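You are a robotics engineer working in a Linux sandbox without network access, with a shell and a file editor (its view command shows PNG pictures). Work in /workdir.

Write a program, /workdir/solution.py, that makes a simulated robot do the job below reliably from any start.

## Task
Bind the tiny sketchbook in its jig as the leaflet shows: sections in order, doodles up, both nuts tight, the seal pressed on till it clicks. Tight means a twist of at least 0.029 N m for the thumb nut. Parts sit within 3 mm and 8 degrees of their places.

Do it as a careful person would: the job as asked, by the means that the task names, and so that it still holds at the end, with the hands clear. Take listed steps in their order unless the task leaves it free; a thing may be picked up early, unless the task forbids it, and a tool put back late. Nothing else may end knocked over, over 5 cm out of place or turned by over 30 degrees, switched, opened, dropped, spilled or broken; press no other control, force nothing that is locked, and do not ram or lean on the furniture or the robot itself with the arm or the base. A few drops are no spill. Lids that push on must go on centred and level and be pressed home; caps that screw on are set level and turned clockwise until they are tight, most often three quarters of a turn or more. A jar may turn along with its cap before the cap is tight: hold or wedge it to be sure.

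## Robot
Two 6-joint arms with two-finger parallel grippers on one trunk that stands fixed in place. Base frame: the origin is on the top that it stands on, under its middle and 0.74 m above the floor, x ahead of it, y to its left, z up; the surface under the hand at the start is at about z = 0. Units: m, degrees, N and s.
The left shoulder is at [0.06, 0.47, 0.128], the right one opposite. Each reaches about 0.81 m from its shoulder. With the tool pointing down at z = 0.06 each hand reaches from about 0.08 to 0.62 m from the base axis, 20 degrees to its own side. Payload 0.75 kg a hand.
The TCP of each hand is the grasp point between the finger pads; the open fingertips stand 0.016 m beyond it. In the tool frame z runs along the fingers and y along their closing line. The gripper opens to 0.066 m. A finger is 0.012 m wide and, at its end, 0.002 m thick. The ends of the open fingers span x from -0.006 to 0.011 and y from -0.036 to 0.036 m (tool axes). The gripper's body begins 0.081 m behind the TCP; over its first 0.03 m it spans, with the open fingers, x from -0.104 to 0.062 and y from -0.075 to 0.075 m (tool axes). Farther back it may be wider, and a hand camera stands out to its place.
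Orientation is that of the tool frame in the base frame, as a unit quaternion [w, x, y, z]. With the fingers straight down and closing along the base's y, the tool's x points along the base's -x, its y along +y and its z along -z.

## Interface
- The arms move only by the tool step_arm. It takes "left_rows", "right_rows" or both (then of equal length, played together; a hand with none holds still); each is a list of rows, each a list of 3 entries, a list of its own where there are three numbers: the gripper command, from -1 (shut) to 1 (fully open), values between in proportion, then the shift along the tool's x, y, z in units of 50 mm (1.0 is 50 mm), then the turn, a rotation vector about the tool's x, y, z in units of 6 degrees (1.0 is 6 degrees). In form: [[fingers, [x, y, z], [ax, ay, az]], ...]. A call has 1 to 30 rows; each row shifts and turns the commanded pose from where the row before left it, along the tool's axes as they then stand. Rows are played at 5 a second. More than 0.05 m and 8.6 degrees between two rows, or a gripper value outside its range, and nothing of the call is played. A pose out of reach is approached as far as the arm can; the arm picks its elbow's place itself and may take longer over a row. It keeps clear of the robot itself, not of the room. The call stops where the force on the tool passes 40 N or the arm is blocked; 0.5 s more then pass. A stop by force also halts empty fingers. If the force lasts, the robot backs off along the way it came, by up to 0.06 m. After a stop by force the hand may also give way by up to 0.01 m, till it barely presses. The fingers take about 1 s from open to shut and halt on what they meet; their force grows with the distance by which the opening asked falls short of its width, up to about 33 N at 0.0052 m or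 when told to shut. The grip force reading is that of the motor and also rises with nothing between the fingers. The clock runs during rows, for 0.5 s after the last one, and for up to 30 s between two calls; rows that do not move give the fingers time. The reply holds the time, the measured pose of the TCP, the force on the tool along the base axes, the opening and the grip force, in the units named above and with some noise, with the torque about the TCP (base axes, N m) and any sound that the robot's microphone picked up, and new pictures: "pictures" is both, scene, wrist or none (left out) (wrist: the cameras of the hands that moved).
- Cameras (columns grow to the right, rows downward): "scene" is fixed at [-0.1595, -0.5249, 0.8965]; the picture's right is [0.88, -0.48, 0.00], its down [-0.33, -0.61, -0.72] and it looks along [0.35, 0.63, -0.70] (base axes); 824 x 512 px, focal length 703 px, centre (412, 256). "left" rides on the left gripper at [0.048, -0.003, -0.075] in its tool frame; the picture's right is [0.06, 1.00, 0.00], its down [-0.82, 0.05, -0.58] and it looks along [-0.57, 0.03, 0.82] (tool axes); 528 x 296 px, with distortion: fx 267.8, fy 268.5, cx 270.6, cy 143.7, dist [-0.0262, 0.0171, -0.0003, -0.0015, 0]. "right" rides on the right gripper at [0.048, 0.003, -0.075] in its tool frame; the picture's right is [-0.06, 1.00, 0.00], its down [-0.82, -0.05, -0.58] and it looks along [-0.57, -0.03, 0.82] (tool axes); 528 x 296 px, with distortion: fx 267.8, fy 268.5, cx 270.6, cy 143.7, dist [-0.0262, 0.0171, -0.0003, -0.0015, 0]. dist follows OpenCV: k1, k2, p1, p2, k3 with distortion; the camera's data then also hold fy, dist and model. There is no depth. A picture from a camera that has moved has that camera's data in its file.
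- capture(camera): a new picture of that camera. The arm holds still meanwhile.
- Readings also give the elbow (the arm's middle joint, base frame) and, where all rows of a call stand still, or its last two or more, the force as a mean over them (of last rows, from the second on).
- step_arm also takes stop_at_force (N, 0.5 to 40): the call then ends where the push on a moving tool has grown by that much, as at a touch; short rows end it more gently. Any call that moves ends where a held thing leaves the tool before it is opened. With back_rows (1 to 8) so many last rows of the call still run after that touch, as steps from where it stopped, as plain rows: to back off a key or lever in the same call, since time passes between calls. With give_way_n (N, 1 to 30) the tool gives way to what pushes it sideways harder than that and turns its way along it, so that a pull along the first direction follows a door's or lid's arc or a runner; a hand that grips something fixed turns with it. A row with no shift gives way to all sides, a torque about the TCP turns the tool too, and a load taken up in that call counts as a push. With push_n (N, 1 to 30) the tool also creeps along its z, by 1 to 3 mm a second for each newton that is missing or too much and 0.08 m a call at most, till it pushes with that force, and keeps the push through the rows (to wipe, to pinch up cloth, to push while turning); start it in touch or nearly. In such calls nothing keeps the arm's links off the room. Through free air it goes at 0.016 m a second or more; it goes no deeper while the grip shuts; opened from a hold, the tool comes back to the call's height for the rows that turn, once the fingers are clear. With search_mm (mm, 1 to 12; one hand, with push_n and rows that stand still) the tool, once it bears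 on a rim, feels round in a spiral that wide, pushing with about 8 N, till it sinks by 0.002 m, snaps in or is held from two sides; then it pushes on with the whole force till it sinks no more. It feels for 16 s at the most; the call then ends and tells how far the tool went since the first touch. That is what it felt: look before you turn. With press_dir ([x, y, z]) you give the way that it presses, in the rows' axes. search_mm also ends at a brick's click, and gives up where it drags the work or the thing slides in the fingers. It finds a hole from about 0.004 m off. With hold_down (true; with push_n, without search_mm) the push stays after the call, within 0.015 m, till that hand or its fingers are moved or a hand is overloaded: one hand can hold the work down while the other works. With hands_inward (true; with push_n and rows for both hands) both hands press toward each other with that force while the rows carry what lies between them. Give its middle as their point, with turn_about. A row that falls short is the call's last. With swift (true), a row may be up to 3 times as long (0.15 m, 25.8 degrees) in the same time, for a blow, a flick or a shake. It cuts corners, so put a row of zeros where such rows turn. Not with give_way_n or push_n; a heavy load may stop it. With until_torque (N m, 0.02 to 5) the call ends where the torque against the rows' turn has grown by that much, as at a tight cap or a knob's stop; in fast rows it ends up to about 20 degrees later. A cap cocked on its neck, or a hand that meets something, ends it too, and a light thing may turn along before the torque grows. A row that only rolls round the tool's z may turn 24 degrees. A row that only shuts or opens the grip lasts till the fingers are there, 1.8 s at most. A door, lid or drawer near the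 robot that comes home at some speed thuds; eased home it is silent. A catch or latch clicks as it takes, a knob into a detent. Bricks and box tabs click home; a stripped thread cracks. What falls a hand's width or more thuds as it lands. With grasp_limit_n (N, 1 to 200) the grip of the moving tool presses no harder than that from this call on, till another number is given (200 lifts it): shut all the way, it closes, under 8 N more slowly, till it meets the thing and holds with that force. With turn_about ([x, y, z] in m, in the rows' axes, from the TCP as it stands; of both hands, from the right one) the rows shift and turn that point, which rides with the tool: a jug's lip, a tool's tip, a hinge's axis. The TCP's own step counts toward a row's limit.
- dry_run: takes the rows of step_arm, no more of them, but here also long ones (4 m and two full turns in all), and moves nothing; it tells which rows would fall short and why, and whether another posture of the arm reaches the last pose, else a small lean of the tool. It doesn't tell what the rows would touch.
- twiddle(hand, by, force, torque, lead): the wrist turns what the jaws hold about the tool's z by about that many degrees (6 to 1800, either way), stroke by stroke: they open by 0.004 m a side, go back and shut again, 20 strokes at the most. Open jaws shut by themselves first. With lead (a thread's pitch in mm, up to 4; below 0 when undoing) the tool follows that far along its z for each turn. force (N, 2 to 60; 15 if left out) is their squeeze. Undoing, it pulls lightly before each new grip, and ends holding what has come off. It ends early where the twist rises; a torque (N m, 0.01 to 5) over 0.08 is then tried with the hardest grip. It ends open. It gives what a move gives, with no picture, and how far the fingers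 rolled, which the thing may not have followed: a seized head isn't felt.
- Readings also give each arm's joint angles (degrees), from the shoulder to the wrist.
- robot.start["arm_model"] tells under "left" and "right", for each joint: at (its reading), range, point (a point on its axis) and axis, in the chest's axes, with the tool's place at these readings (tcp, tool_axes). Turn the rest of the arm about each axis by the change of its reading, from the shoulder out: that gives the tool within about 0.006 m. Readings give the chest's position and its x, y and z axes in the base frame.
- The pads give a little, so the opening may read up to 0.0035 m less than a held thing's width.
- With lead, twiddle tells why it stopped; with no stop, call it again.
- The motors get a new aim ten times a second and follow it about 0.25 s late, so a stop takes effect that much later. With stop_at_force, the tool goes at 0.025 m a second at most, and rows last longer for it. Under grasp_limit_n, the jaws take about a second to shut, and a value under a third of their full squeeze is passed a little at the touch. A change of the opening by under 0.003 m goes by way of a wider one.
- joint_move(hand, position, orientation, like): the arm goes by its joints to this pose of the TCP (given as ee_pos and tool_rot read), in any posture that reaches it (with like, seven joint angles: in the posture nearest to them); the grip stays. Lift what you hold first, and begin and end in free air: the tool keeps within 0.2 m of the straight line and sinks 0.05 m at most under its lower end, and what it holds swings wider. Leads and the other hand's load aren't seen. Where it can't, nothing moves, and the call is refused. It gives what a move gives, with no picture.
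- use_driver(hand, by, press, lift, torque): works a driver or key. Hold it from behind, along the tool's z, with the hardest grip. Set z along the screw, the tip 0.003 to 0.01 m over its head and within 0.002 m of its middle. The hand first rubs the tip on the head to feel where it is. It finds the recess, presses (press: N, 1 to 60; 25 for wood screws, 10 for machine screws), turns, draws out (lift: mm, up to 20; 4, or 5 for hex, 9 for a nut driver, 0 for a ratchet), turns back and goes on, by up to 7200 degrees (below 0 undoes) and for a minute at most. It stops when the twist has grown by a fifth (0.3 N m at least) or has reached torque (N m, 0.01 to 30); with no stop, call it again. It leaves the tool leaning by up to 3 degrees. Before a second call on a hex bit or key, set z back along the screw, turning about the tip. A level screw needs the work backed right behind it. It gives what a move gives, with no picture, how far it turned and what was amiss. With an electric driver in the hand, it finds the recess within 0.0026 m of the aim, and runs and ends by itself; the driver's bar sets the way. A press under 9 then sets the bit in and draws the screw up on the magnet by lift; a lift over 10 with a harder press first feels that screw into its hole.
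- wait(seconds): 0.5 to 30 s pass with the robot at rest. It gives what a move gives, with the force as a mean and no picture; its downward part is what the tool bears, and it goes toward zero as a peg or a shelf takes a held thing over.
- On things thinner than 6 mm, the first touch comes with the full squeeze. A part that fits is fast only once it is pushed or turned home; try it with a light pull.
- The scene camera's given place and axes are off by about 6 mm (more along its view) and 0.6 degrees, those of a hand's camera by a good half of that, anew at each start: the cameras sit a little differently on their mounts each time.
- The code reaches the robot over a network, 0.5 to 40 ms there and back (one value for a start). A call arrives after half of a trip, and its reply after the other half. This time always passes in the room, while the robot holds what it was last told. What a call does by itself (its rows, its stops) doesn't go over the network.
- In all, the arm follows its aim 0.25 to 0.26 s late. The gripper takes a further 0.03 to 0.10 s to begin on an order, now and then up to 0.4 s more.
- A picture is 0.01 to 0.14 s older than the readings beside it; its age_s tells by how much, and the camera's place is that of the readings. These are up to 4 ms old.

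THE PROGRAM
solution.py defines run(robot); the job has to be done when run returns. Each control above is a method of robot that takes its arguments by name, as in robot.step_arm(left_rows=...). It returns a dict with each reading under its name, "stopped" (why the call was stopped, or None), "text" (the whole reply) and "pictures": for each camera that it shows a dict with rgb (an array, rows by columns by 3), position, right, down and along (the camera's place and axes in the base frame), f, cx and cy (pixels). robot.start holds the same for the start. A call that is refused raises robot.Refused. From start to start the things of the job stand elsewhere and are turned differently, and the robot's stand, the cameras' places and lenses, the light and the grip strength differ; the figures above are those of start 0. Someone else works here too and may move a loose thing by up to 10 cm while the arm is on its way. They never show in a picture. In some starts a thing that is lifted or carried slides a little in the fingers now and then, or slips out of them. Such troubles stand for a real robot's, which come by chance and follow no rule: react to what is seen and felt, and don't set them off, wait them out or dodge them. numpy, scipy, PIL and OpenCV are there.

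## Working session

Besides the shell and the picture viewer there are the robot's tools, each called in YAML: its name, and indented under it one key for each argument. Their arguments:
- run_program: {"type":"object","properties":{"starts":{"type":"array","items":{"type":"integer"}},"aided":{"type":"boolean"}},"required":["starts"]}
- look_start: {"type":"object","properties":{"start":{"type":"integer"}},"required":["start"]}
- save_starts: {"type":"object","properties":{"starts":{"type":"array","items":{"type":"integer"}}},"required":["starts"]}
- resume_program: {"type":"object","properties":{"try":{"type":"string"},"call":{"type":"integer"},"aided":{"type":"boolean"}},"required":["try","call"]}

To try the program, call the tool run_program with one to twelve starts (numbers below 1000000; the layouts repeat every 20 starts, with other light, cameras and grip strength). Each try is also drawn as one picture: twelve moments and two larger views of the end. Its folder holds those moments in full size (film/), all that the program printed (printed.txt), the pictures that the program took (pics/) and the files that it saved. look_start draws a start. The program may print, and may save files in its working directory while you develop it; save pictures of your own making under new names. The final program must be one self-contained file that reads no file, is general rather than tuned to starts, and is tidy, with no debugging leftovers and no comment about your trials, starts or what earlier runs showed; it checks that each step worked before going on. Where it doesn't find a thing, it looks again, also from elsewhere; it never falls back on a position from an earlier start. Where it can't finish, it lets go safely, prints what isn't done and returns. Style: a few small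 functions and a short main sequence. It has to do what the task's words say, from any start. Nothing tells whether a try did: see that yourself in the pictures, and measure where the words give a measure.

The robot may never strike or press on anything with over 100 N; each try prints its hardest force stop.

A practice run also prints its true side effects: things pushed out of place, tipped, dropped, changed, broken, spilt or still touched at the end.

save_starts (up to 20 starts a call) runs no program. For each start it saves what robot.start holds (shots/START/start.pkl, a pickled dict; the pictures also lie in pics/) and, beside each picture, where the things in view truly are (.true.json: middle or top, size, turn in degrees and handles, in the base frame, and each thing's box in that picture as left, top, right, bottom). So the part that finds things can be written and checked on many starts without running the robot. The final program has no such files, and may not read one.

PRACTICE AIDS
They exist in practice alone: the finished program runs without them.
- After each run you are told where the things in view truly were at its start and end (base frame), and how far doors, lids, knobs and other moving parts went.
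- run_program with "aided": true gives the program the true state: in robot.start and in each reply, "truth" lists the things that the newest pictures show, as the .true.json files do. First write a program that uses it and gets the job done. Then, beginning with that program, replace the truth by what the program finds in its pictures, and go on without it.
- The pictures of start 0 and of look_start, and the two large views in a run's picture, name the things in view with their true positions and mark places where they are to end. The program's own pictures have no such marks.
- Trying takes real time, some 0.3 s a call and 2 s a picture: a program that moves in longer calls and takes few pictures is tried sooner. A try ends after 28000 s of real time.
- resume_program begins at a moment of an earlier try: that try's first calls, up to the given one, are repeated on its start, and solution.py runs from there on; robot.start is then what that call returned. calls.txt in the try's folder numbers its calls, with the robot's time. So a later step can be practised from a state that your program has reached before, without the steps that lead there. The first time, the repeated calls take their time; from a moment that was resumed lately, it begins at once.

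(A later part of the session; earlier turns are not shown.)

```bash
cd /workdir/dev; cat src/h_job.py
```

```text
# ---------------------------------------------------------------- binding

FREE_RUN = 1900 * DEG  # a nut turns at least this far down its post before it meets the strip
FREE_TWIST = 0.07      # N m that the joints' friction may feign; this is well over what makes a nut tight
SLIP_TWIST = 0.15      # N m under which a nut slips in the fingers


def measure(bench, part):
    """Looks how the part sits in the left hand."""
    arm = bench.left
    view, T = arm.look(), arm.hand @ arm.held
    if part.round:
        T, score = best_fit(view, part, T @ np.array(part.variants), spread(3, 0.1, 0.1, 0.01) * [0.1, 1, 1, 1, 1, 1])
    else:
        T, score = best_fit(view, part, [T @ tipped(x) for x in (0, 8, 16, -8)], spread(3, 1.5, 4, 3))
    if score < (0.2 if part.round else 0.35):
        raise Trouble(f"the {part.name} has shifted in the fingers")
    arm.held = inverse(arm.hand) @ T


def enter(bench, part, goal, depth):
    """Lines the held part up just over a pose, then dips it with the shoulder, which moves it least aside."""
    arm = bench.left
    bench.travel(arm, shift(z=10 * MM) @ goal @ inverse(arm.held))
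    measure(bench, part)
    angles = arm.backward(goal @ inverse(arm.held))
    up = np.eye(6)[1] / arm.forward(angles)[1][2, 1]
    over = arm.forward(angles + 2.5 * MM * up)[0]
    arm.move(over, speed=0.2)
    arm.settle(over, apply(arm.held, (0, part.hole_y, 0)))
    arm.move(arm.forward(arm.angles + arm.offsets - (2.5 * MM + depth) * up)[0], speed=0.06, learn=False)


def inspect(bench):
    """Looks at the book from over the posts."""
    return bench.look_from(bench.left, bench.book @ shift(y=6 * MM, z=POST_TOP + 10 * MM))


def verify(bench, view, part, goal, allowed):
    """Makes sure that a part lies where it should. Gives its pose."""
    leans = [tipped(x, y) for x, y in ((0, 0), (5, 0), (-5, 0), (0, 5), (0, -5))]
    T, score = best_fit(view, part, goal @ np.array(leans), spread(3, 1.5, 3, 3))
    if score < 0.4 or np.any(np.abs(vector(inverse(goal) @ T)) > allowed):
        bench.hint = T
        raise Trouble(f"the {part.name} does not lie in its place")
    return T


def find_stud(bench, view):
    """Takes note of where the tip of the front cover's stud is."""
    tip = bench.book @ shift(0, STUD_Y, bench.level - STRIP.height - FRONT.height + STUD_TOP)
    rim, doubt = circle(0, 0, 0, 1.3 * MM, 16), spread(2, 0.01, 0.01, 0.01)
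    fits = [view.fit(rim, tip @ shift(x * MM, y * MM), doubt, (3, 2, 1.5), view.tints[..., 2])
            for x in (-1, 0, 1) for y in (-1.5, 0, 1.5)]
    bench.stud = max(fits + [(tip, 0.2)], key=lambda fit: fit[1])[0]


def follow_posts(bench, view):
    """Takes note of where the posts stand. They hardly show against the strip, but that fits them closely."""
    if STRIP in bench.stack:
        for nut in bench.seats[:bench.nuts]:
            view.hide(view.pixels(apply(nut, np.vstack([circle(0, 0, z, 7 * MM, 12)[:, :3] for z in (0, 12 * MM)]))))
        strip = bench.book @ shift(0, POST_Y, bench.level - STRIP.height)
        starts = [strip @ shift(y=y * MM) for y in (0, -2, 2)]
        T, score = best_fit(view, STRIP, starts, spread(2, 0.1, 0.1, 2))
        if score > 0.4:
            bench.book = at_height(T @ shift(y=-POST_Y), JIG_BED)
        find_stud(bench, view)
    else:
        T, score = view.fit(BACK.marks(view.eye(bench.book)), bench.book, spread(2, 0.1, 0.1, 2), (3, 2, 1.5))
        if score > 0.7:
            bench.book = bench.book @ nudge(0.5 * vector(inverse(bench.book) @ T))


def lay_cover(bench, part):
    """Lays the back cover between the jig's guides, spine first."""
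    bed = bench.jig @ shift(y=0.5 * MM, z=JIG_BED)
    enter(bench, part, bed @ shift(z=5 * MM) @ tipped(-3), 5 * MM)
    bench.let_go(bench.left, 22 * MM)
    view = inspect(bench)
    T = verify(bench, view, part, bed, spread(2, 2.5, 3, 2.5))
    bench.book = best_fit(view, part, [at_height(T, JIG_BED)], spread(2, 0.1, 0.1, 2))[0]
    bench.stack.append(part)
    follow_posts(bench, view)


def thread(bench, part):
    """Puts a part over both posts and lays it on the stack."""
    arm, on = bench.left, bench.book @ shift(y=POST_Y - part.hole_y)
    if arm.held[0, 0] < 0:
        on = on @ upright((0, 0, 0), np.pi)
    for _ in range(3):
        enter(bench, part, on @ shift(z=POST_TOP), 6 * MM)
        measure(bench, part)
        if apply(inverse(bench.book) @ arm.hand @ arm.held, (0, part.hole_y, 0))[2] < POST_TOP - 2 * MM:
            break
    else:
        raise Trouble(f"the {part.name} misses the posts")
    arm.move(on @ shift(z=bench.level + max(0, arm.held[2, 3]) + 0.7 * MM) @ inverse(arm.held), speed=0.1, learn=False)
    bench.let_go(arm, POST_TOP - bench.level)
    view = inspect(bench)
    verify(bench, view, part, on @ shift(z=bench.level), spread(2.5, 3.5, 6, 5))
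    bench.stack.append(part)
    follow_posts(bench, view)


def dip(bench, part, tip, depth):
    """Lowers a round part over the tip of a pin. Where it only bears on the tip, it is tried a little aside."""
    arm = bench.left
    arm.clicked = False
    for x, y in ((0, 0), (0, 0.9), (0, -0.9), (0.9, 0), (-0.9, 0)):
        enter(bench, part, tip @ shift(x * MM, y * MM), depth)
        if arm.clicked or (inverse(tip) @ arm.hand @ arm.held)[2, 3] < -1.5 * MM:
            return
    raise Trouble(f"the {part.name} does not go on")


def take_nut(arm, seat):
    """Opens, rolls back as far as the wrist goes and takes the nut anew, with the hand's axis on the post."""
    stand = lambda z=0: upright(apply(seat, (0, 0, (3.2 + z) * MM)), yaw_of(arm.hand))
    arm.release(20 * MM)
    if apart(arm.hand, seat) > 2 * MM:
        arm.move(shift(z=12 * MM) @ arm.hand, stand(12), speed=0.2, learn=False)
    if apart(arm.hand, seat) > 2 * MM or arm.hand[2, 3] > seat[2, 3] + 8 * MM or tilt_of(arm.hand) > 1.5 * DEG:
        arm.move(stand(), speed=0.2, learn=False)
    arm.resync()
    arm.roll(arm.roll_left() - 2 * ROLL, 23 * DEG, arm.slack(arm.angles))
    arm.settle(stand(), within=0.5 * MM)
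    if apart(arm.hand, seat) < 2 * MM:
        arm.fingers(0, grasp_limit_n=28)


def has_nut(arm, seat):
    return 9.7 * MM < arm.width < 14 * MM and apart(arm.hand, seat) < 3 * MM


def tighten(arm, seat):
    """Runs the nut down stroke by stroke, then turns in short steps till the twist beyond friction has added up."""
    turned, excess = 0, 0
    for _ in range(16):
        with suppress(Trouble):
            take_nut(arm, seat)
        hold, path = arm.leaning(), []
        while has_nut(arm, seat) and arm.roll_left() > 20 * DEG:
            step = (110 if turned < FREE_RUN else 20) * DEG
            slipped = arm.roll(step, 16 * DEG, hold) or not has_nut(arm, seat)
            if turned > FREE_RUN:
                excess = max(0, excess + (SLIP_TWIST if slipped else arm.twist) - FREE_TWIST)
            if excess > SLIP_TWIST:
                return
            if slipped:
                break
            turned, hold, path = turned + step, arm.aim, path + [arm.hand[:2, 3]]
        if len(path) > 2 and turned < FREE_RUN:
            seat = upright((*np.mean(path, 0), seat[2, 3]))
    raise Lost("a nut does not get tight") if turned else Trouble("the nut has come off its post")


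def screw(bench, part):
    """Starts a nut on a free post and turns it tight."""
    arm, seat = bench.left, bench.seats[bench.nuts]
    dip(bench, part, at_height(seat, JIG_BED + POST_TOP), 4.5 * MM)
    arm.roll(min(arm.roll_left(), 180 * DEG), 15 * DEG, arm.leaning())
    tighten(arm, seat)
    bench.nuts += 1
    with suppress(Trouble):
        bench.let_go(arm, 15 * MM)
        follow_posts(bench, inspect(bench))


def press(bench, part):
    """Sets the seal on the stud and presses it till it clicks."""
    arm = bench.left
    dip(bench, part, bench.stud, 3.5 * MM)
    arm.fingers(0, grasp_limit_n=25)
    for force in (3, 6, 12):
        arm.push(force)
        if arm.clicked:
            break
    else:
        raise Trouble("the seal does not click")
    bench.let_go(arm, 20 * MM)
    verify(bench, inspect(bench), part, bench.stud @ shift(z=FRONT.height - STUD_TOP), spread(2, 3, 10, 180))


def install(bench, part, put):
    """Fetches a part and puts it in, and tries again if that fails."""
    for attempt in range(8):
        try:
            if attempt:
                bench.recover()
            if attempt > 1:
                bench.follow_jig()
            bench.fetch(part)
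            return put(bench, part)
        except (Trouble, bench.left.robot.Refused) as trouble:
            print(f"{part.name}: {trouble}")
    raise Lost(f"the {part.name} could not be put in")


def run(robot):
    bench = Bench(robot)
    steps = [(BACK, lay_cover), *[(page, thread) for page in PAGES], (FRONT, thread), (STRIP, thread),
             (NUT, screw), (NUT, screw), (SEAL, press)]
    try:
        bench.calibrate()
        while steps:
            install(bench, *steps[0])
            steps.pop(0)
    except (Trouble, Lost, robot.Refused) as reason:
        print(f"Stopped, since {reason}. Not bound in: {', '.join(part.name for part, _ in steps)}.")
    bench.withdraw()
```

```bash
cd /workdir/dev; cat src/g_bench.py
```

```text
# ---------------------------------------------------------------- finding and fetching

HANDOVER = np.array([0.14, 0.05, 0])
PEDESTAL = 15 * MM


def survey_pose(x, y):
    """A pose for looking at the table ahead of a place. Near the trunk, the hand leans rather than coming closer."""
    return upright((max(x, 0.16), y, 0.2), np.pi / 2) @ tipped(15 + 250 * max(0, 0.16 - x))


def at_height(T, z):
    return upright((T[0, 3], T[1, 3], z), yaw_of(T))


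def finger_points(span, opening):
    """Points of the room that the fingers sweep through between two widths, in the hand's frame."""
    return np.array([[side * x, y, z] for z in np.arange(0, 41, 5) * MM for side in (1, -1)
                     for x in np.linspace(span / 2 - MM, opening / 2 + 2 * MM + 0.43 * z, 5)
                     for y in np.linspace(-MM - 0.34 * z, 9 * MM + 0.21 * z, 5)])


def crossing(eyes, points):
    """The point nearest to the rays from these eyes through these points."""
    rays = [(point - eye) / np.linalg.norm(point - eye) for eye, point in zip(eyes, points)]
    across = [np.eye(3) - np.outer(ray, ray) for ray in rays]
    return np.linalg.solve(sum(across), sum(A @ eye for A, eye in zip(across, eyes)))


class Bench:
    """Both arms, the jig with the book in it, and what is known about where the parts lie."""

    def __init__(self, robot):
        self.left, self.right = Arm(robot, "left"), Arm(robot, "right")
        self.jig = self.book = None   # the book's frame is that of the back cover
        self.stud = None              # the tip of the stud on the front cover
        self.stack = []               # the parts that lie on the jig's bed, from the lowest up
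        self.areas, self.surveys = [], 0
        self.hint = None              # where the wanted part was last
        self.nuts = 0                 # how many are tight
        self.failed = []              # poses of a hand in which it got nothing

    @property
    def level(self):
        return sum(part.height for part in self.stack)

    @property
    def seats(self):
        """Where the posts come out of the stack."""
        return [self.book @ shift(x, POST_Y, self.level) for x in (POST_X, -POST_X)]

    def may_take(self, T):
        """What sits on a post stays there, and what shows far behind the jig is a drawing on the leaflet."""
        on_post = STRIP in self.stack and any(apart(T, seat) < 12 * MM for seat in self.seats)
        return T[0, 3] < self.jig[0, 3] + 0.2 and not on_post

    def over_jig(self, points, margin=0):
        return np.all(np.abs(apply(inverse(self.jig), points)[..., :2]) < np.array([55, 70]) * MM + margin, -1)

    def blocked(self, points):
        """Whether one of these points lies in the jig, its corner guides or the stack."""
        x, y, z = apply(inverse(self.jig), points).T / MM
        guides = (np.abs(np.abs(x) - 24) < 7) & (np.abs(np.abs(y) - 21) < 7) & (z < 40.5)
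        stack = (np.abs(x) < 24) & (np.abs(y) < 21) & (z < (JIG_BED + self.level) / MM - 1)
        posts = (np.hypot(np.abs(x) - 16, y - 17) < 4) & (z < 62) & (self.level > 0)
        return np.any(guides | stack | posts | self.over_jig(points, 2 * MM) & (z < JIG_TOP / MM - 2.5))

    def route(self, arm, goal):
        """Up, across and down to a pose, no higher than the way needs."""
        height = 0.08
        if self.jig is not None and arm.reaches(goal):
            way = [arm.forward(q)[0][:3, 3] for q in np.linspace(arm.angles + arm.offsets, arm.backward(goal), 16)]
            height = 0.08 if np.any(self.over_jig(way, 25 * MM)) else 0.05
        legs = [shift(z=height - T[2, 3]) @ T for T in (arm.hand, goal) if T[2, 3] < height - 10 * MM]
        return [leg for leg in legs if arm.reaches(leg)] + [goal]

    def make_room(self, arm, goal):
        """Takes the other hand away from where this one is to go."""
        other, side = (self.right, -1) if arm is self.left else (self.left, 1)
        if side * (other.hand[1, 3] - goal[1, 3]) < 0.26 and apart(other.hand, goal) < 0.34:
            y = side * max(side * goal[1, 3] + 0.29, 0.1)
            away = [upright((0.28, y, 0.11), yaw) for yaw in (yaw_of(other.hand), np.pi / 2)]
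            other.move(*self.route(other, away[0] if other.reaches(away[0]) else away[1]))

    def travel(self, arm, goal):
        self.make_room(arm, goal)
        arm.move(*self.route(arm, goal))

    def is_clear(self, arm, goal):
        """Whether a hand can take up a pose, with a little to spare toward its arm's base and the trunk."""
        ways = [(place - apply(goal, (0, 0, 0.1))) * (1, 1, 0) for place in (arm.pivots[0], np.zeros(3))]
        spares = [way * 10 * MM / np.linalg.norm(way)
                  for way, close in zip(ways, (0.21, 0.15)) if np.linalg.norm(way) < close]
        if spares and arm.reaches(goal):
            self.make_room(arm, goal)
        return arm.reaches(goal) and all(arm.gets_to(pose(spare) @ goal) for spare in spares)

    def look_from(self, arm, goal):
        """Takes a picture from a pose, or from higher up where the open fingers have no room."""
        while self.jig is not None and self.blocked(apply(shift(z=-4 * MM) @ goal, finger_points(0, OPEN))):
            goal = shift(z=5 * MM) @ goal
        arm.opening = OPEN
        self.travel(arm, goal)
        arm.resync()
        return arm.look()

    def find_jig(self):
        for y in (0.16, 0.08, 0.24, 0.32, 0.0):
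            jig = sight_jig(self.look_from(self.left, survey_pose(0.22, y)), edges=JIG_PLATE)
            if jig is not None:
                return at_height(jig, 0)
        raise Trouble("the jig is not to be seen")

    def calibrate(self):
        """Looks at the jig from several sides, to learn its place, the arms' errors and the table's colour."""
        jig, sightings = self.find_jig(), []
        eyes = {self.left: apply(jig, [(-0.02, -0.07, 0.18), (-0.09, 0, 0.2), (-0.07, 0.1, 0.17), (0.06, 0.04, 0.21),
                                       (0, 0.075, 0.17)]),
                self.right: [(0.36, -0.1, 0.28), (0.28, -0.06, 0.22), (0.15, 0, 0.24), (0.2, -0.06, 0.31)]}
        for arm in eyes:
            tints = []
            for goal in filter(arm.reaches, [gaze(arm, eye, jig[:3, 3] + (0, 0, JIG_TOP)) for eye in eyes[arm]]):
                view = self.look_from(arm, goal)
                seen = sight_jig(view, jig)
                if seen is not None:
                    sightings.append((arm, arm.angles, inverse(view.camera) @ seen))
                    around = rectangle(0.15, 0.17, 0, 5 * MM)[:, :3]
                    tints.append(view.tints_at(seen, around)[view.seen(view.pixels(apply(seen, around)))])
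            if len(tints) < 2:
                raise Trouble(f"the {arm.side} camera does not find the jig")
            arm.table = np.median(np.vstack(tints), 0)
        self.jig = calibrate(list(eyes), sightings, jig)
        self.book = self.stud = self.jig @ shift(z=JIG_BED)

    def follow_jig(self):
        """Looks whether the jig has been moved, and with it the book."""
        stand = gaze(self.left, apply(self.jig, (0, 0.075, 0.17)), apply(self.jig, (0, 0, JIG_TOP)))
        seen = sight_jig(self.look_from(self.left, stand), self.jig, JIG_RIM)
        moved = (self.find_jig() if seen is None else at_height(seen, 0)) @ inverse(self.jig)
        if np.abs(apply(moved @ self.jig, JIG_RIM[:, :3]) - apply(self.jig, JIG_RIM[:, :3])).max() > 2.5 * MM:
            self.jig, self.book, self.stud = moved @ self.jig, moved @ self.book, moved @ self.stud

    def scan(self, arm, x, y):
        """Takes a picture from high up. Gives the areas in it to be searched: the table, the jig and the stack."""
        view = self.look_from(arm, survey_pose(x, y))
        middle = view.on_plane([view.centre], 0.013)[0]
        on_jig = [(view, apply(self.jig, (0, 0, z)), radius)
                  for z, radius in ((JIG_TOP, 0.09), (JIG_BED + self.level, 0.04))]
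        return [(view, middle, 0.2)] + on_jig * bool(self.over_jig(middle, 0.08))

    def survey(self):
        """Takes new pictures of the whole table, each time from somewhat different places."""
        x, dy = [(0.2, 0), (0.17, 0.065), (0.26, -0.03)][self.surveys % 3]
        self.surveys += 1
        stands = [(self.right, x + 0.03, y) for y in (-0.06, -0.2)] + [(self.left, 0.08, 0.06)]
        stands += [(self.left, x, y) for y in (0.09, 0.23, 0.37, 0.51)]
        self.areas = [area for arm, x, y in stands for area in self.scan(arm, x, y + dy)]

    def look_around(self, T):
        x, y = np.clip(T[:2, 3] - (0.06, 0), (0.08, -0.3), (0.3, 0.55))
        arm, y = (self.left, max(y, 0.05)) if y > 0 else (self.right, min(y, -0.05))
        self.areas[:0] = self.scan(arm, max(x, 0.2) if abs(y) > 0.27 else x, y)

    def places(self, part):
        """Where a part may lie: where it was last, where it shows well, where it shows faintly; then all anew."""
        hint, self.hint = self.hint, None
        if hint is not None:
            yield hint
            self.look_around(hint)
        for attempt in range(3):
            if attempt or not self.areas:
                self.survey()
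            tried, faint = [], []
            is_new = lambda T: self.may_take(T) and all(apart(T, S) > 0.015 for S in tried)
            for area in list(self.areas):
                for T, score in spot(part, *area):
                    if score > 0.7 and is_new(T):
                        tried.append(T)
                        yield T
                    elif score > 0.2:
                        faint.append((T, score))
            for T, _ in sorted(faint, key=lambda fit: -fit[1]):
                if is_new(T) and len(tried) < 3 + attempt:
                    tried.append(T)
                    yield T

    def choose(self, part, T):
        """An arm that can take the part, and its grip.

        The left arm does the binding, so it comes first. Grips that failed or give a grazing view come last.
        """
        def rank(option):
            arm, grip = option
            grasp = T @ grip.pose
            failures = sum(np.all(np.abs(vector(inverse(S) @ grasp)) < spread(6, 6, 10, 20)) for S in self.failed)
            awkward = abs(wrap(yaw_of(grasp) - (0 if arm is self.left else np.pi))) * (not isinstance(part, Page))
            order = 0 if arm is self.left and grip.final else 1 if arm is self.right else 2
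            return failures, grip.lean < -20, order, grip.lean != 0, grip.final == part.round, awkward

        grips = [grip for grip in part.grips() if not (part.round and grip.final and T[2, 3] > 0)]
        for arm, grip in sorted([(arm, grip) for arm in (self.left, self.right) for grip in grips], key=rank):
            grasp = T @ grip.pose
            if (tilt_of(grasp) < 40 * DEG and not self.blocked(apply(grasp, finger_points(grip.span, grip.opening)))
                    and self.is_clear(arm, grasp) and self.is_clear(arm, grasp @ shift(y=3 * MM, z=40 * MM))):
                return arm, grip
        return None, None

    @contextmanager
    def trying(self, grasp, T):
        """Keeps in mind where the part is and which grasp failed, should there be trouble."""
        try:
            yield
        except Trouble:
            self.failed.append(grasp)
            self.hint = T
            raise

    def sight(self, arm, part, T, stand):
        """Looks from close by for a part that should be about there. Gives its pose, or None."""
        lowest, highest = (JIG_TOP, 0.06) if self.over_jig(T[:3, 3]) else (0, PEDESTAL)
        middle, eyes, tops = np.r_[T[:2, 3], np.clip(T[2, 3], lowest, highest)], [], []
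        for aside in (20 * MM, -10 * MM) if part.round else (0,):
            beside = stand @ shift(x=aside)
            view = self.look_from(arm, beside if aside and self.is_clear(arm, beside) else stand)
            fits = spot(part, view, middle, 0.02 if eyes else 0.05, None if part.round else T)
            fits = [T for T, score in fits if score > 0.35 and self.may_take(T)]
            if not fits:
                return None
            middle = fits[0][:3, 3]
            eyes.append(view.camera[:3, 3])
            tops.append(apply(fits[0], (0, 0, part.height)))
        if part.round:
            top = crossing(eyes, tops)
            ground = np.median(view.tints_at(fits[0], circle(0, 0, 0, 14 * MM, 16)[:, :3]), 0)
            if top[2] < part.height + 3.5 * MM or np.hypot(*ground[:2]) < 0.1:
                top = np.r_[view.on_plane(view.pixels(top), part.height)[0, :2], part.height]
            return shift(*(top - (0, 0, part.height)))
        return fits[0]

    def locate(self, part):
        """Brings an open hand over the part. Gives the arm, its grip and the part's pose."""
        for T in self.places(part):
            arm, grip = self.choose(part, T)
            for _ in range(3):
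                if arm is None:
                    break
                aim, looker = T @ grip.pose, arm
                with self.trying(aim, T):
                    T = self.sight(arm, part, T, aim @ shift(y=3 * MM, z=35 * MM))
                arm, grip = (None, None) if T is None else self.choose(part, T)
                if arm is looker and np.all(np.abs(vector(inverse(aim) @ T @ grip.pose)) < spread(10, 15, 12, 15)):
                    return arm, grip, T
        raise Lost(f"the {part.name} is not to be found")

    def pick(self, arm, part, grip, T):
        """Takes the part at this pose. How high a round part sits in the fingers is felt from the table."""
        grasp = T @ grip.pose
        arm.fingers(grip.opening)
        if apart(arm.hand, grasp) > 0.06:
            self.travel(arm, grasp @ shift(z=35 * MM))
        if part.round and grip.final:
            arm.move(grasp @ shift(z=20 * MM), at_height(grasp, -3 * MM), speed=0.2, learn=False)
            grasp = shift(z=arm.hand[2, 3]) @ grasp
            arm.move(grasp, speed=0.2, learn=False)
        else:
            arm.lower(grasp)
        if grip.span < 20 * MM:
            arm.settle(grasp, within=0.7 * MM)
        arm.fingers(0, grasp_limit_n=10)
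        if abs(arm.width - grip.span + 0.5 * MM) > 2.5 * MM:
            raise Trouble("the fingers closed on something else or on nothing")
        arm.held, arm.span = shift(0, *(inverse(arm.hand) @ grasp)[1:3, 3]) @ inverse(grip.pose), arm.width
        if part.round and not grip.lean:
            arm.held = pose(arm.held[:3, 3])
        for view, _, _ in self.areas:
            view.hide(view.pixels(apply(T, circle(0, 0, part.height / 2, max(part.depth / 2, 10 * MM), 8)[:, :3])))

    def let_go(self, arm, rise=25 * MM):
        arm.release(min(OPEN, arm.width + 12 * MM))
        arm.move(shift(z=rise) @ arm.hand, speed=0.4, learn=False)

    def relay(self, arm):
        """Sets the held part down on the table, where the left arm can take it the way it needs to."""
        goals = [upright(HANDOVER, yaw * DEG) @ inverse(arm.held) for yaw in (0, 45, -45, 90, -90, 135, -135, 180)]
        goal = next((T for T in goals if arm.reaches(shift(z=50 * MM) @ T) and self.is_clear(arm, T)), goals[0])
        self.travel(arm, shift(z=25 * MM) @ goal)
        arm.move(shift(z=max(0, -0.5 * MM - goal[2, 3])) @ goal, speed=0.25, learn=False)
        self.hint = at_height(arm.hand @ arm.held, 0)
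        self.let_go(arm)

    def fetch(self, part):
        """Gets the part into the left hand."""
        for _ in range(4):
            arm, grip, T = self.locate(part)
            with self.trying(T @ grip.pose, T):
                self.pick(arm, part, grip, T)
            arm.move(shift(z=20 * MM + part.depth * np.sin(tilt_of(T))) @ T @ grip.pose, speed=0.4, learn=False)
            if arm is self.left and grip.final:
                return
            self.relay(arm)
        raise Trouble(f"the {part.name} could not be taken the right way")

    def unload(self, arm):
        """Sets down what a hand holds and lifts it clear. Tells whether the part had slipped out."""
        if arm.held is not None:
            arm.play([arm.aim] * 5)
            if abs(arm.width - arm.span) > 1.5 * MM:
                arm.held = None
                return True
            arm.move(shift(z=12 * MM) @ arm.hand, speed=0.2, learn=False)
            self.relay(arm)
        elif arm.hand[2, 3] < 0.07:
            self.let_go(arm)
        return False

    def recover(self):
        """Empties the hands after a step that failed, and looks where a part that slipped out has got to."""
        for arm in (self.left, self.right):
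            if self.unload(arm):
                self.look_around(arm.hand)

    def withdraw(self):
        for arm in (self.left, self.right):
            try:
                self.unload(arm)
                goals = [at_height(arm.hand, z) for z in (0.1, 0.14) if z > arm.hand[2, 3]]
                for goal in filter(arm.reaches, goals):
                    arm.move(goal, speed=0.5)
            except (Trouble, arm.robot.Refused) as trouble:
                print(f"While clearing away: {trouble}")
```

```bash
cd /workdir/dev; cat src/a_geom.py src/b_shapes.py src/d_arm.py
```

```text
"""Binds the tiny sketchbook in its jig.

The left arm assembles; the right arm passes it what lies beyond its reach. Poses are 4 x 4 matrices in the base
frame. The frame of a part sits in the middle of its underside, with z up and y toward the spine. The frame of a hand
sits between the fingertips, with z up the fingers, x along their closing line and y toward the camera.
"""
from contextlib import contextmanager, suppress

import cv2
import numpy as np
from scipy.optimize import least_squares
from scipy.spatial.transform import Rotation

MM, DEG = 1e-3, np.pi / 180


class Trouble(Exception):
    """A step did not work, but may be tried again."""


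class Lost(Exception):
    """The job cannot be finished."""


# ---------------------------------------------------------------- poses

def pose(place=(0, 0, 0), turn=(0, 0, 0)):
    T = np.eye(4)
    T[:3, :3], T[:3, 3] = cv2.Rodrigues(np.array(turn, float))[0], place
    return T


def shift(x=0, y=0, z=0):
    return pose((x, y, z))


def upright(place, yaw=0):
    return pose(place, (0, 0, yaw))


def tipped(x, y=0):
    """A turn by so many degrees about the level axes."""
    return pose(turn=(x * DEG, y * DEG, 0))


def inverse(T):
    return np.linalg.inv(T)


def apply(T, points):
    return np.asarray(points) @ T[:3, :3].T + T[:3, 3]


def vector(T):
    """The place and the rotation vector of a pose."""
    return np.r_[T[:3, 3], Rotation.from_matrix(T[:3, :3]).as_rotvec()]


def nudge(x):
    return pose(x[:3], x[3:])


def yaw_of(T):
    return np.arctan2(T[1, 0] - T[0, 1], T[0, 0] + T[1, 1])


def tilt_of(T):
    return np.arccos(np.clip(T[2, 2], -1, 1))


def apart(A, B):
    """The distance between two poses along the table."""
    return np.linalg.norm(A[:2, 3] - B[:2, 3])


def wrap(angle):
    return (angle + np.pi) % (2 * np.pi) - np.pi


# ---------------------------------------------------------------- shapes
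# Edges are rows of a point and a direction; seen from outside, the thing lies to the left of that direction.

def line(a, b, count):
    a, b = np.array(a, float), np.array(b, float)
    along = (np.arange(count)[:, None] + 0.5) / count
    return np.c_[a + (b - a) * along, np.tile((b - a) / np.linalg.norm(b - a), (count, 1))]


def circle(x, y, z, radius, count, hole=False):
    angle = 2 * np.pi * np.arange(count) / count
    c, s, sign = np.cos(angle), np.sin(angle), -1 if hole else 1
    return np.c_[x + radius * c, y + radius * s, z + 0 * c, -sign * s, sign * c, 0 * c]


def rectangle(width, depth, z, pitch, y=0, corner=1 * MM):
    w, d = width / 2, depth / 2
    sides = [((corner - w, -d), (w - corner, -d)), ((w, corner - d), (w, d - corner)),
             ((w - corner, d), (corner - w, d)), ((-w, d - corner), (-w, corner - d))]
    return np.vstack([line((a[0], a[1] + y, z), (b[0], b[1] + y, z), max(2, int(np.hypot(*np.subtract(b, a)) / pitch)))
                      for a, b in sides])


def finger_edges(width):
    """The outlines of both fingers in the hand's frame: inner edge, tip, outer edge."""
    edges = []
    for side in (1, -1):
        corners = [[side * (width / 2 + 2.76 * MM), -11 * MM, 30 * MM], [side * width / 2, -0.9 * MM, 0],
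                   [side * width / 2, 9.1 * MM, 0], [side * (width / 2 + 2 * MM), 9.1 * MM, 0],
                   [side * (width / 2 + 14.8 * MM), 15.3 * MM, 30 * MM]]
        for i, count in ((0, 14), (1, 8), (3, 14)):
            edges.append(line(corners[i], corners[i + 1], count) * [1, 1, 1, -side, -side, -side])
    return np.vstack(edges)


JIG_TOP, JIG_BED = 22 * MM, 36 * MM
BAR_Y = 42.4 * MM
JIG_RIM = rectangle(110 * MM, 140.2 * MM, JIG_TOP, 5 * MM, corner=5 * MM)
JIG_PLATE = np.vstack([rectangle(50.7 * MM, 6.2 * MM, JIG_TOP + 0.6 * MM, 2 * MM, BAR_Y), JIG_RIM])
JIG_EDGES = np.vstack([JIG_PLATE, rectangle(44.9 * MM, 39.1 * MM, JIG_BED - 1.5 * MM, 2.5 * MM, corner=3 * MM)])


# ---------------------------------------------------------------- arms

JOINTS = [0, 1, 3, 4, 5, 6]
TOOL_TO_HAND = np.array([[0, 1, 0, 0], [1, 0, 0, 0], [0, 0, -1, 16 * MM], [0, 0, 0, 1]])
OPEN, ROLL = 66 * MM, 165 * DEG
FRICTION = np.array([0.16, 0.66, 0.48, 0.16, 0.28, 0.24]) * DEG  # how far each joint trails its command


class Arm:
    def __init__(self, robot, side):
        self.robot, self.side = robot, side
        model, chest = robot.start["arm_model"][side], np.array(robot.start["chest position"])
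        self.zero, self.limits = np.radians(model["at"])[JOINTS], np.radians(model["range"])[JOINTS]
        self.pivots, self.axes = np.array(model["point"])[JOINTS] + chest, np.array(model["axis"])[JOINTS]
        self.axes /= np.linalg.norm(self.axes, axis=1, keepdims=True)
        self.home = pose(model["tcp"] + chest, Rotation.from_matrix(np.transpose(model["tool_axes"])).as_rotvec())
        self.offsets = np.zeros(6)                           # true joint angles less those read
        self.sag = np.array([[0, -0.75, -0.4, 0, 0, -0.1], [0, -0.37, 0, 0, 0, 0]]) * DEG  # and its growth with reach
        self.nudges = np.tile(1.4 * FRICTION, (2, 1))        # the pulses that just start a joint, down and up
        self.table = np.zeros(3)                             # the chroma of the table in this arm's camera
        self.opening, self.held, self.span, self.clicked = OPEN, None, 0, False
        self.read(robot.start)
        picture = robot.start["pictures"][side]
        axes = Rotation.from_matrix(np.transpose([picture["right"], picture["down"], picture["along"]]))
        self.mount = inverse(self.hand) @ pose(picture["position"], axes.as_rotvec())
        self.mount_by_fingers(picture)
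        self.aim, self.synced = self.slack(self.angles), False
        self.resync()

    def forward(self, angles):
        """The hand's pose at these joint angles, and its Jacobian."""
        T, axes, pivots = np.eye(4), [], []
        for axis, pivot, angle in zip(self.axes, self.pivots, angles - self.zero):
            axes.append(T[:3, :3] @ axis)
            pivots.append(apply(T, pivot))
            T = T @ pose(pivot, axis * angle) @ pose(-pivot)
        T = T @ self.home @ TOOL_TO_HAND
        return T, np.c_[np.cross(axes, T[:3, 3] - pivots), axes].T

    def backward(self, goal, angles=None):
        """The joint angles for a pose of the hand, or None where it has none."""
        if angles is None:
            bearing = np.arctan2(*(goal[:3, 3] - self.pivots[0])[1::-1])
            sign = np.sign(self.axes[0, 2])
            angles = np.array([sign * bearing, 0.2, 1.8, 0, 1.1, sign * wrap(bearing - yaw_of(goal) + np.pi / 2)])
        for _ in range(40):
            T, J = self.forward(angles)
            miss = np.r_[goal[:3, 3] - T[:3, 3], vector(goal @ inverse(T))[3:]]
            if np.abs(miss).max() < 1e-6:
                return np.r_[angles[:5], wrap(angles[5])]
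            step = np.linalg.lstsq(J, miss, rcond=None)[0]
            angles = angles + step * min(1, 0.3 / np.abs(step).max())
        return None

    def reaches(self, *goals):
        margin = np.array([5, 5, 18, 60, 5, 5]) * DEG
        angles = [self.backward(goal) for goal in goals]
        return all(q is not None and np.all((q > self.limits[:, 0] + margin) & (q < self.limits[:, 1] - margin))
                   for q in angles)

    def read(self, reply):
        w, x, y, z = reply[self.side + "_tool_rot"]
        tool = pose(reply[self.side + "_ee_pos"], Rotation.from_quat([x, y, z, w]).as_rotvec())
        self.angles = self.backward(tool @ TOOL_TO_HAND, np.radians(reply[self.side + "_joint angles"])[JOINTS])
        self.width, self.reply = reply[self.side + "_grip_width"], reply
        self.clicked |= any(sound in str(reply.get("heard")) for sound in ("snap", "click"))

    @property
    def hand(self):
        return self.forward(self.angles + self.offsets)[0]

    @property
    def twist(self):
        """The torque against a clockwise roll."""
        return self.reply[self.side + "_wrist_torque"][2]

    def load(self, angles):
        return np.array([1, (np.linalg.norm((self.forward(angles)[0][:3, 3] - self.pivots[0])[:2]) - 0.35) / 0.1])

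    def slack(self, angles):
        """The command that just holds the joints at these angles."""
        return angles + self.load(angles) @ self.sag

    def leaning(self):
        """The command that holds the arm where it is and lets it follow what it holds downward."""
        down = -np.sign(self.forward(self.angles)[1][2, 1]) * np.eye(6)[1]
        return self.slack(self.angles) + FRICTION * down

    def resync(self):
        """Gives the arm an absolute command where it stands, since rows only tell how the command changes."""
        aim = self.slack(self.angles)
        tool = self.forward(aim)[0] @ inverse(TOOL_TO_HAND)
        turn = np.roll(Rotation.from_matrix(tool[:3, :3]).as_quat(), 1)
        with suppress(self.robot.Refused):
            self.read(self.robot.joint_move(hand=self.side, position=tool[:3, 3].tolist(), orientation=turn.tolist(),
                                            like=self.reply[self.side + "_joint angles"]))
            self.aim, self.synced = aim, True

    def row(self, step):
        return [2 * self.opening / OPEN - 1, (step[:3] / 0.05).tolist(), (step[3:] / (6 * DEG)).tolist()]

    def rows(self, commands):
        tools = [self.forward(q)[0] @ inverse(TOOL_TO_HAND) for q in [self.aim, *commands]]
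        return [self.row(vector(inverse(a) @ b)) for a, b in zip(tools, tools[1:])]

    def gets_to(self, goal):
        """Asks the robot whether the arm can go to a pose from here."""
        end = self.backward(goal)
        rows = None if end is None else self.rows(np.linspace(self.aim, end - self.offsets, 13)[1:])
        return end is not None and "fall short" not in self.robot.dry_run(**{self.side + "_rows": rows})["text"]

    def send(self, rows, aim, **options):
        """Plays rows that end at this command. Tells why they were cut short, which leaves the command unknown."""
        self.read(self.robot.step_arm(**{self.side + "_rows": rows}, **options))
        stopped = self.reply["stopped"] or next((key for key in self.reply if "out of reach" in key), "")
        self.aim, self.synced = (self.angles, False) if stopped else (aim, self.synced)
        return stopped

    def play(self, commands, **options):
        for first in range(0, len(commands), 30):
            some = commands[first:first + 30]
            stopped = self.send(self.rows(some), some[-1], **options)
            if stopped:
                raise Trouble(f"a move of the {self.side} arm ended early ({stopped})")

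    def roll_left(self):
        """How far the hand can still roll clockwise."""
        return self.angles[5] + ROLL

    def roll(self, angle, pace, hold):
        """Takes up a command, then rolls the hand clockwise by the last joint alone."""
        count = int(abs(angle) / pace) + 1
        aim = self.backward(self.forward(hold)[0] @ upright((0, 0, 0), -angle), hold - np.eye(6)[5] * angle)
        return self.send(self.rows([hold]) + [self.row(np.eye(6)[5] * angle / count)] * count, aim)

    def push(self, force):
        """Presses along the fingers."""
        self.send([self.row(np.zeros(6))] * 8, self.aim, push_n=force)
        self.aim, self.synced = self.angles, False

    def move(self, *goals, speed=1.0, learn=True):
        """Goes through these poses, each joint led by its friction, and leaves the joints slack at the last one."""
        commands, start = [], self.angles
        for goal in goals:
            if not self.reaches(goal):
                raise Trouble(f"the {self.side} arm does not reach {goal[:3, 3].round(3)}")
            end = self.backward(goal) - self.offsets
            travel = end - start
            length = max(np.abs(travel).max() / (5 * DEG), *(
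                np.linalg.norm(part) / most for q in (start, end)
                for part, most in zip(np.split(self.forward(q)[1] @ travel, 2), (35 * MM, 6.5 * DEG))))
            count = int(length / speed) + 2
            pace = np.minimum(1, np.minimum(np.arange(count), np.arange(count)[::-1]) / 2 + 0.5)
            lead = FRICTION * np.tanh(travel / (0.1 * DEG))
            commands += [self.slack(start + travel * done) + lead for done in np.cumsum(pace) / pace.sum()]
            start = end
        self.play(commands + [commands[-1], self.slack(end)])
        if not self.synced and self.hand[2, 3] > 25 * MM:
            self.resync()
        elif learn:
            self.sag += np.outer(self.load(end) * (0.2, 0.06), (end - self.angles) * (np.abs(travel) > 1 * DEG))

    def lower(self, goal):
        """Goes down to a pose. Where friction holds the hand short of it, it aims lower by as much."""
        self.move(goal @ shift(z=20 * MM), goal, speed=0.3, learn=False)
        short = self.hand[2, 3] - goal[2, 3]
        if short > 1.5 * MM:
            self.move(shift(z=-short) @ goal, speed=0.3, learn=False)

    def settle(self, goal, point=(0, 0, 0), within=0.4 * MM):
        """Taps the joints with short pulses till a point of the hand is where the goal puts it."""
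        tapped, wrist = [0, 1, 2, 5], self.aim[3:5]
        for _ in range(16):
            hand, J = self.forward(self.angles + self.offsets)
            miss, twist = apply(goal, point) - apply(hand, point), wrap(yaw_of(goal) - yaw_of(hand))
            if np.hypot(*miss[:2]) < within and abs(miss[2]) < 2 * within and abs(twist) < within / (30 * MM):
                return
            J = np.vstack([J[:3] + np.cross(J[3:].T, hand[:3, :3] @ point).T, 20 * MM * J[5]])[:, tapped]
            step = np.zeros(6)
            step[tapped] = np.linalg.solve(J, np.r_[miss, 20 * MM * twist])
            step[tapped] *= np.abs(step[tapped]) * np.linalg.norm(J, axis=0) > 0.45 * within
            way, before, hold = np.sign(step), self.angles, self.slack(self.angles + step)
            which, hold[3:5] = ((way > 0).astype(int), np.arange(6)), wrist
            self.play([hold + way * self.nudges[which], hold])
            short = np.abs(step) - (self.angles - before) * way
            change = np.where(short > 0.8 * np.abs(step), 0.15, np.clip(0.6 * short / FRICTION, -0.3, 0.15))
            self.nudges[which] += np.abs(way) * change * FRICTION
            self.nudges = np.clip(self.nudges, 0.7 * FRICTION, 3 * FRICTION)

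    def fingers(self, opening, **options):
        self.opening = opening
        self.play([self.aim], **options)

    def release(self, opening):
        """Stops bearing on things, then opens the fingers."""
        self.play([self.slack(self.angles)])
        self.held = None
        self.fingers(opening)

    def mount_by_fingers(self, picture):
        """Corrects the camera's place on the hand from where the fingers show."""
        view = View(picture, self.mount)
        dark = -np.log(view.rgb.mean(axis=2) + 25)
        hand, _ = view.fit(finger_edges(self.width), np.eye(4), spread(20, 20, 0.4, 0.4), (25, 16, 10, 6, 3, 2), dark)
        self.mount = inverse(hand) @ self.mount

    def look(self):
        self.play([self.aim], pictures="wrist")
        hand = self.hand
        view = View(self.reply["pictures"][self.side], hand @ self.mount, self.table)
        for finger in np.split(finger_edges(self.width), 2):
            outline = view.pixels(apply(hand, finger[:, :3]))
            ends, roots = outline[[0, -1]], outline[[13, -14]]
            view.hide(np.vstack([outline, ends + 8 * (ends - roots)]))
        return view
```

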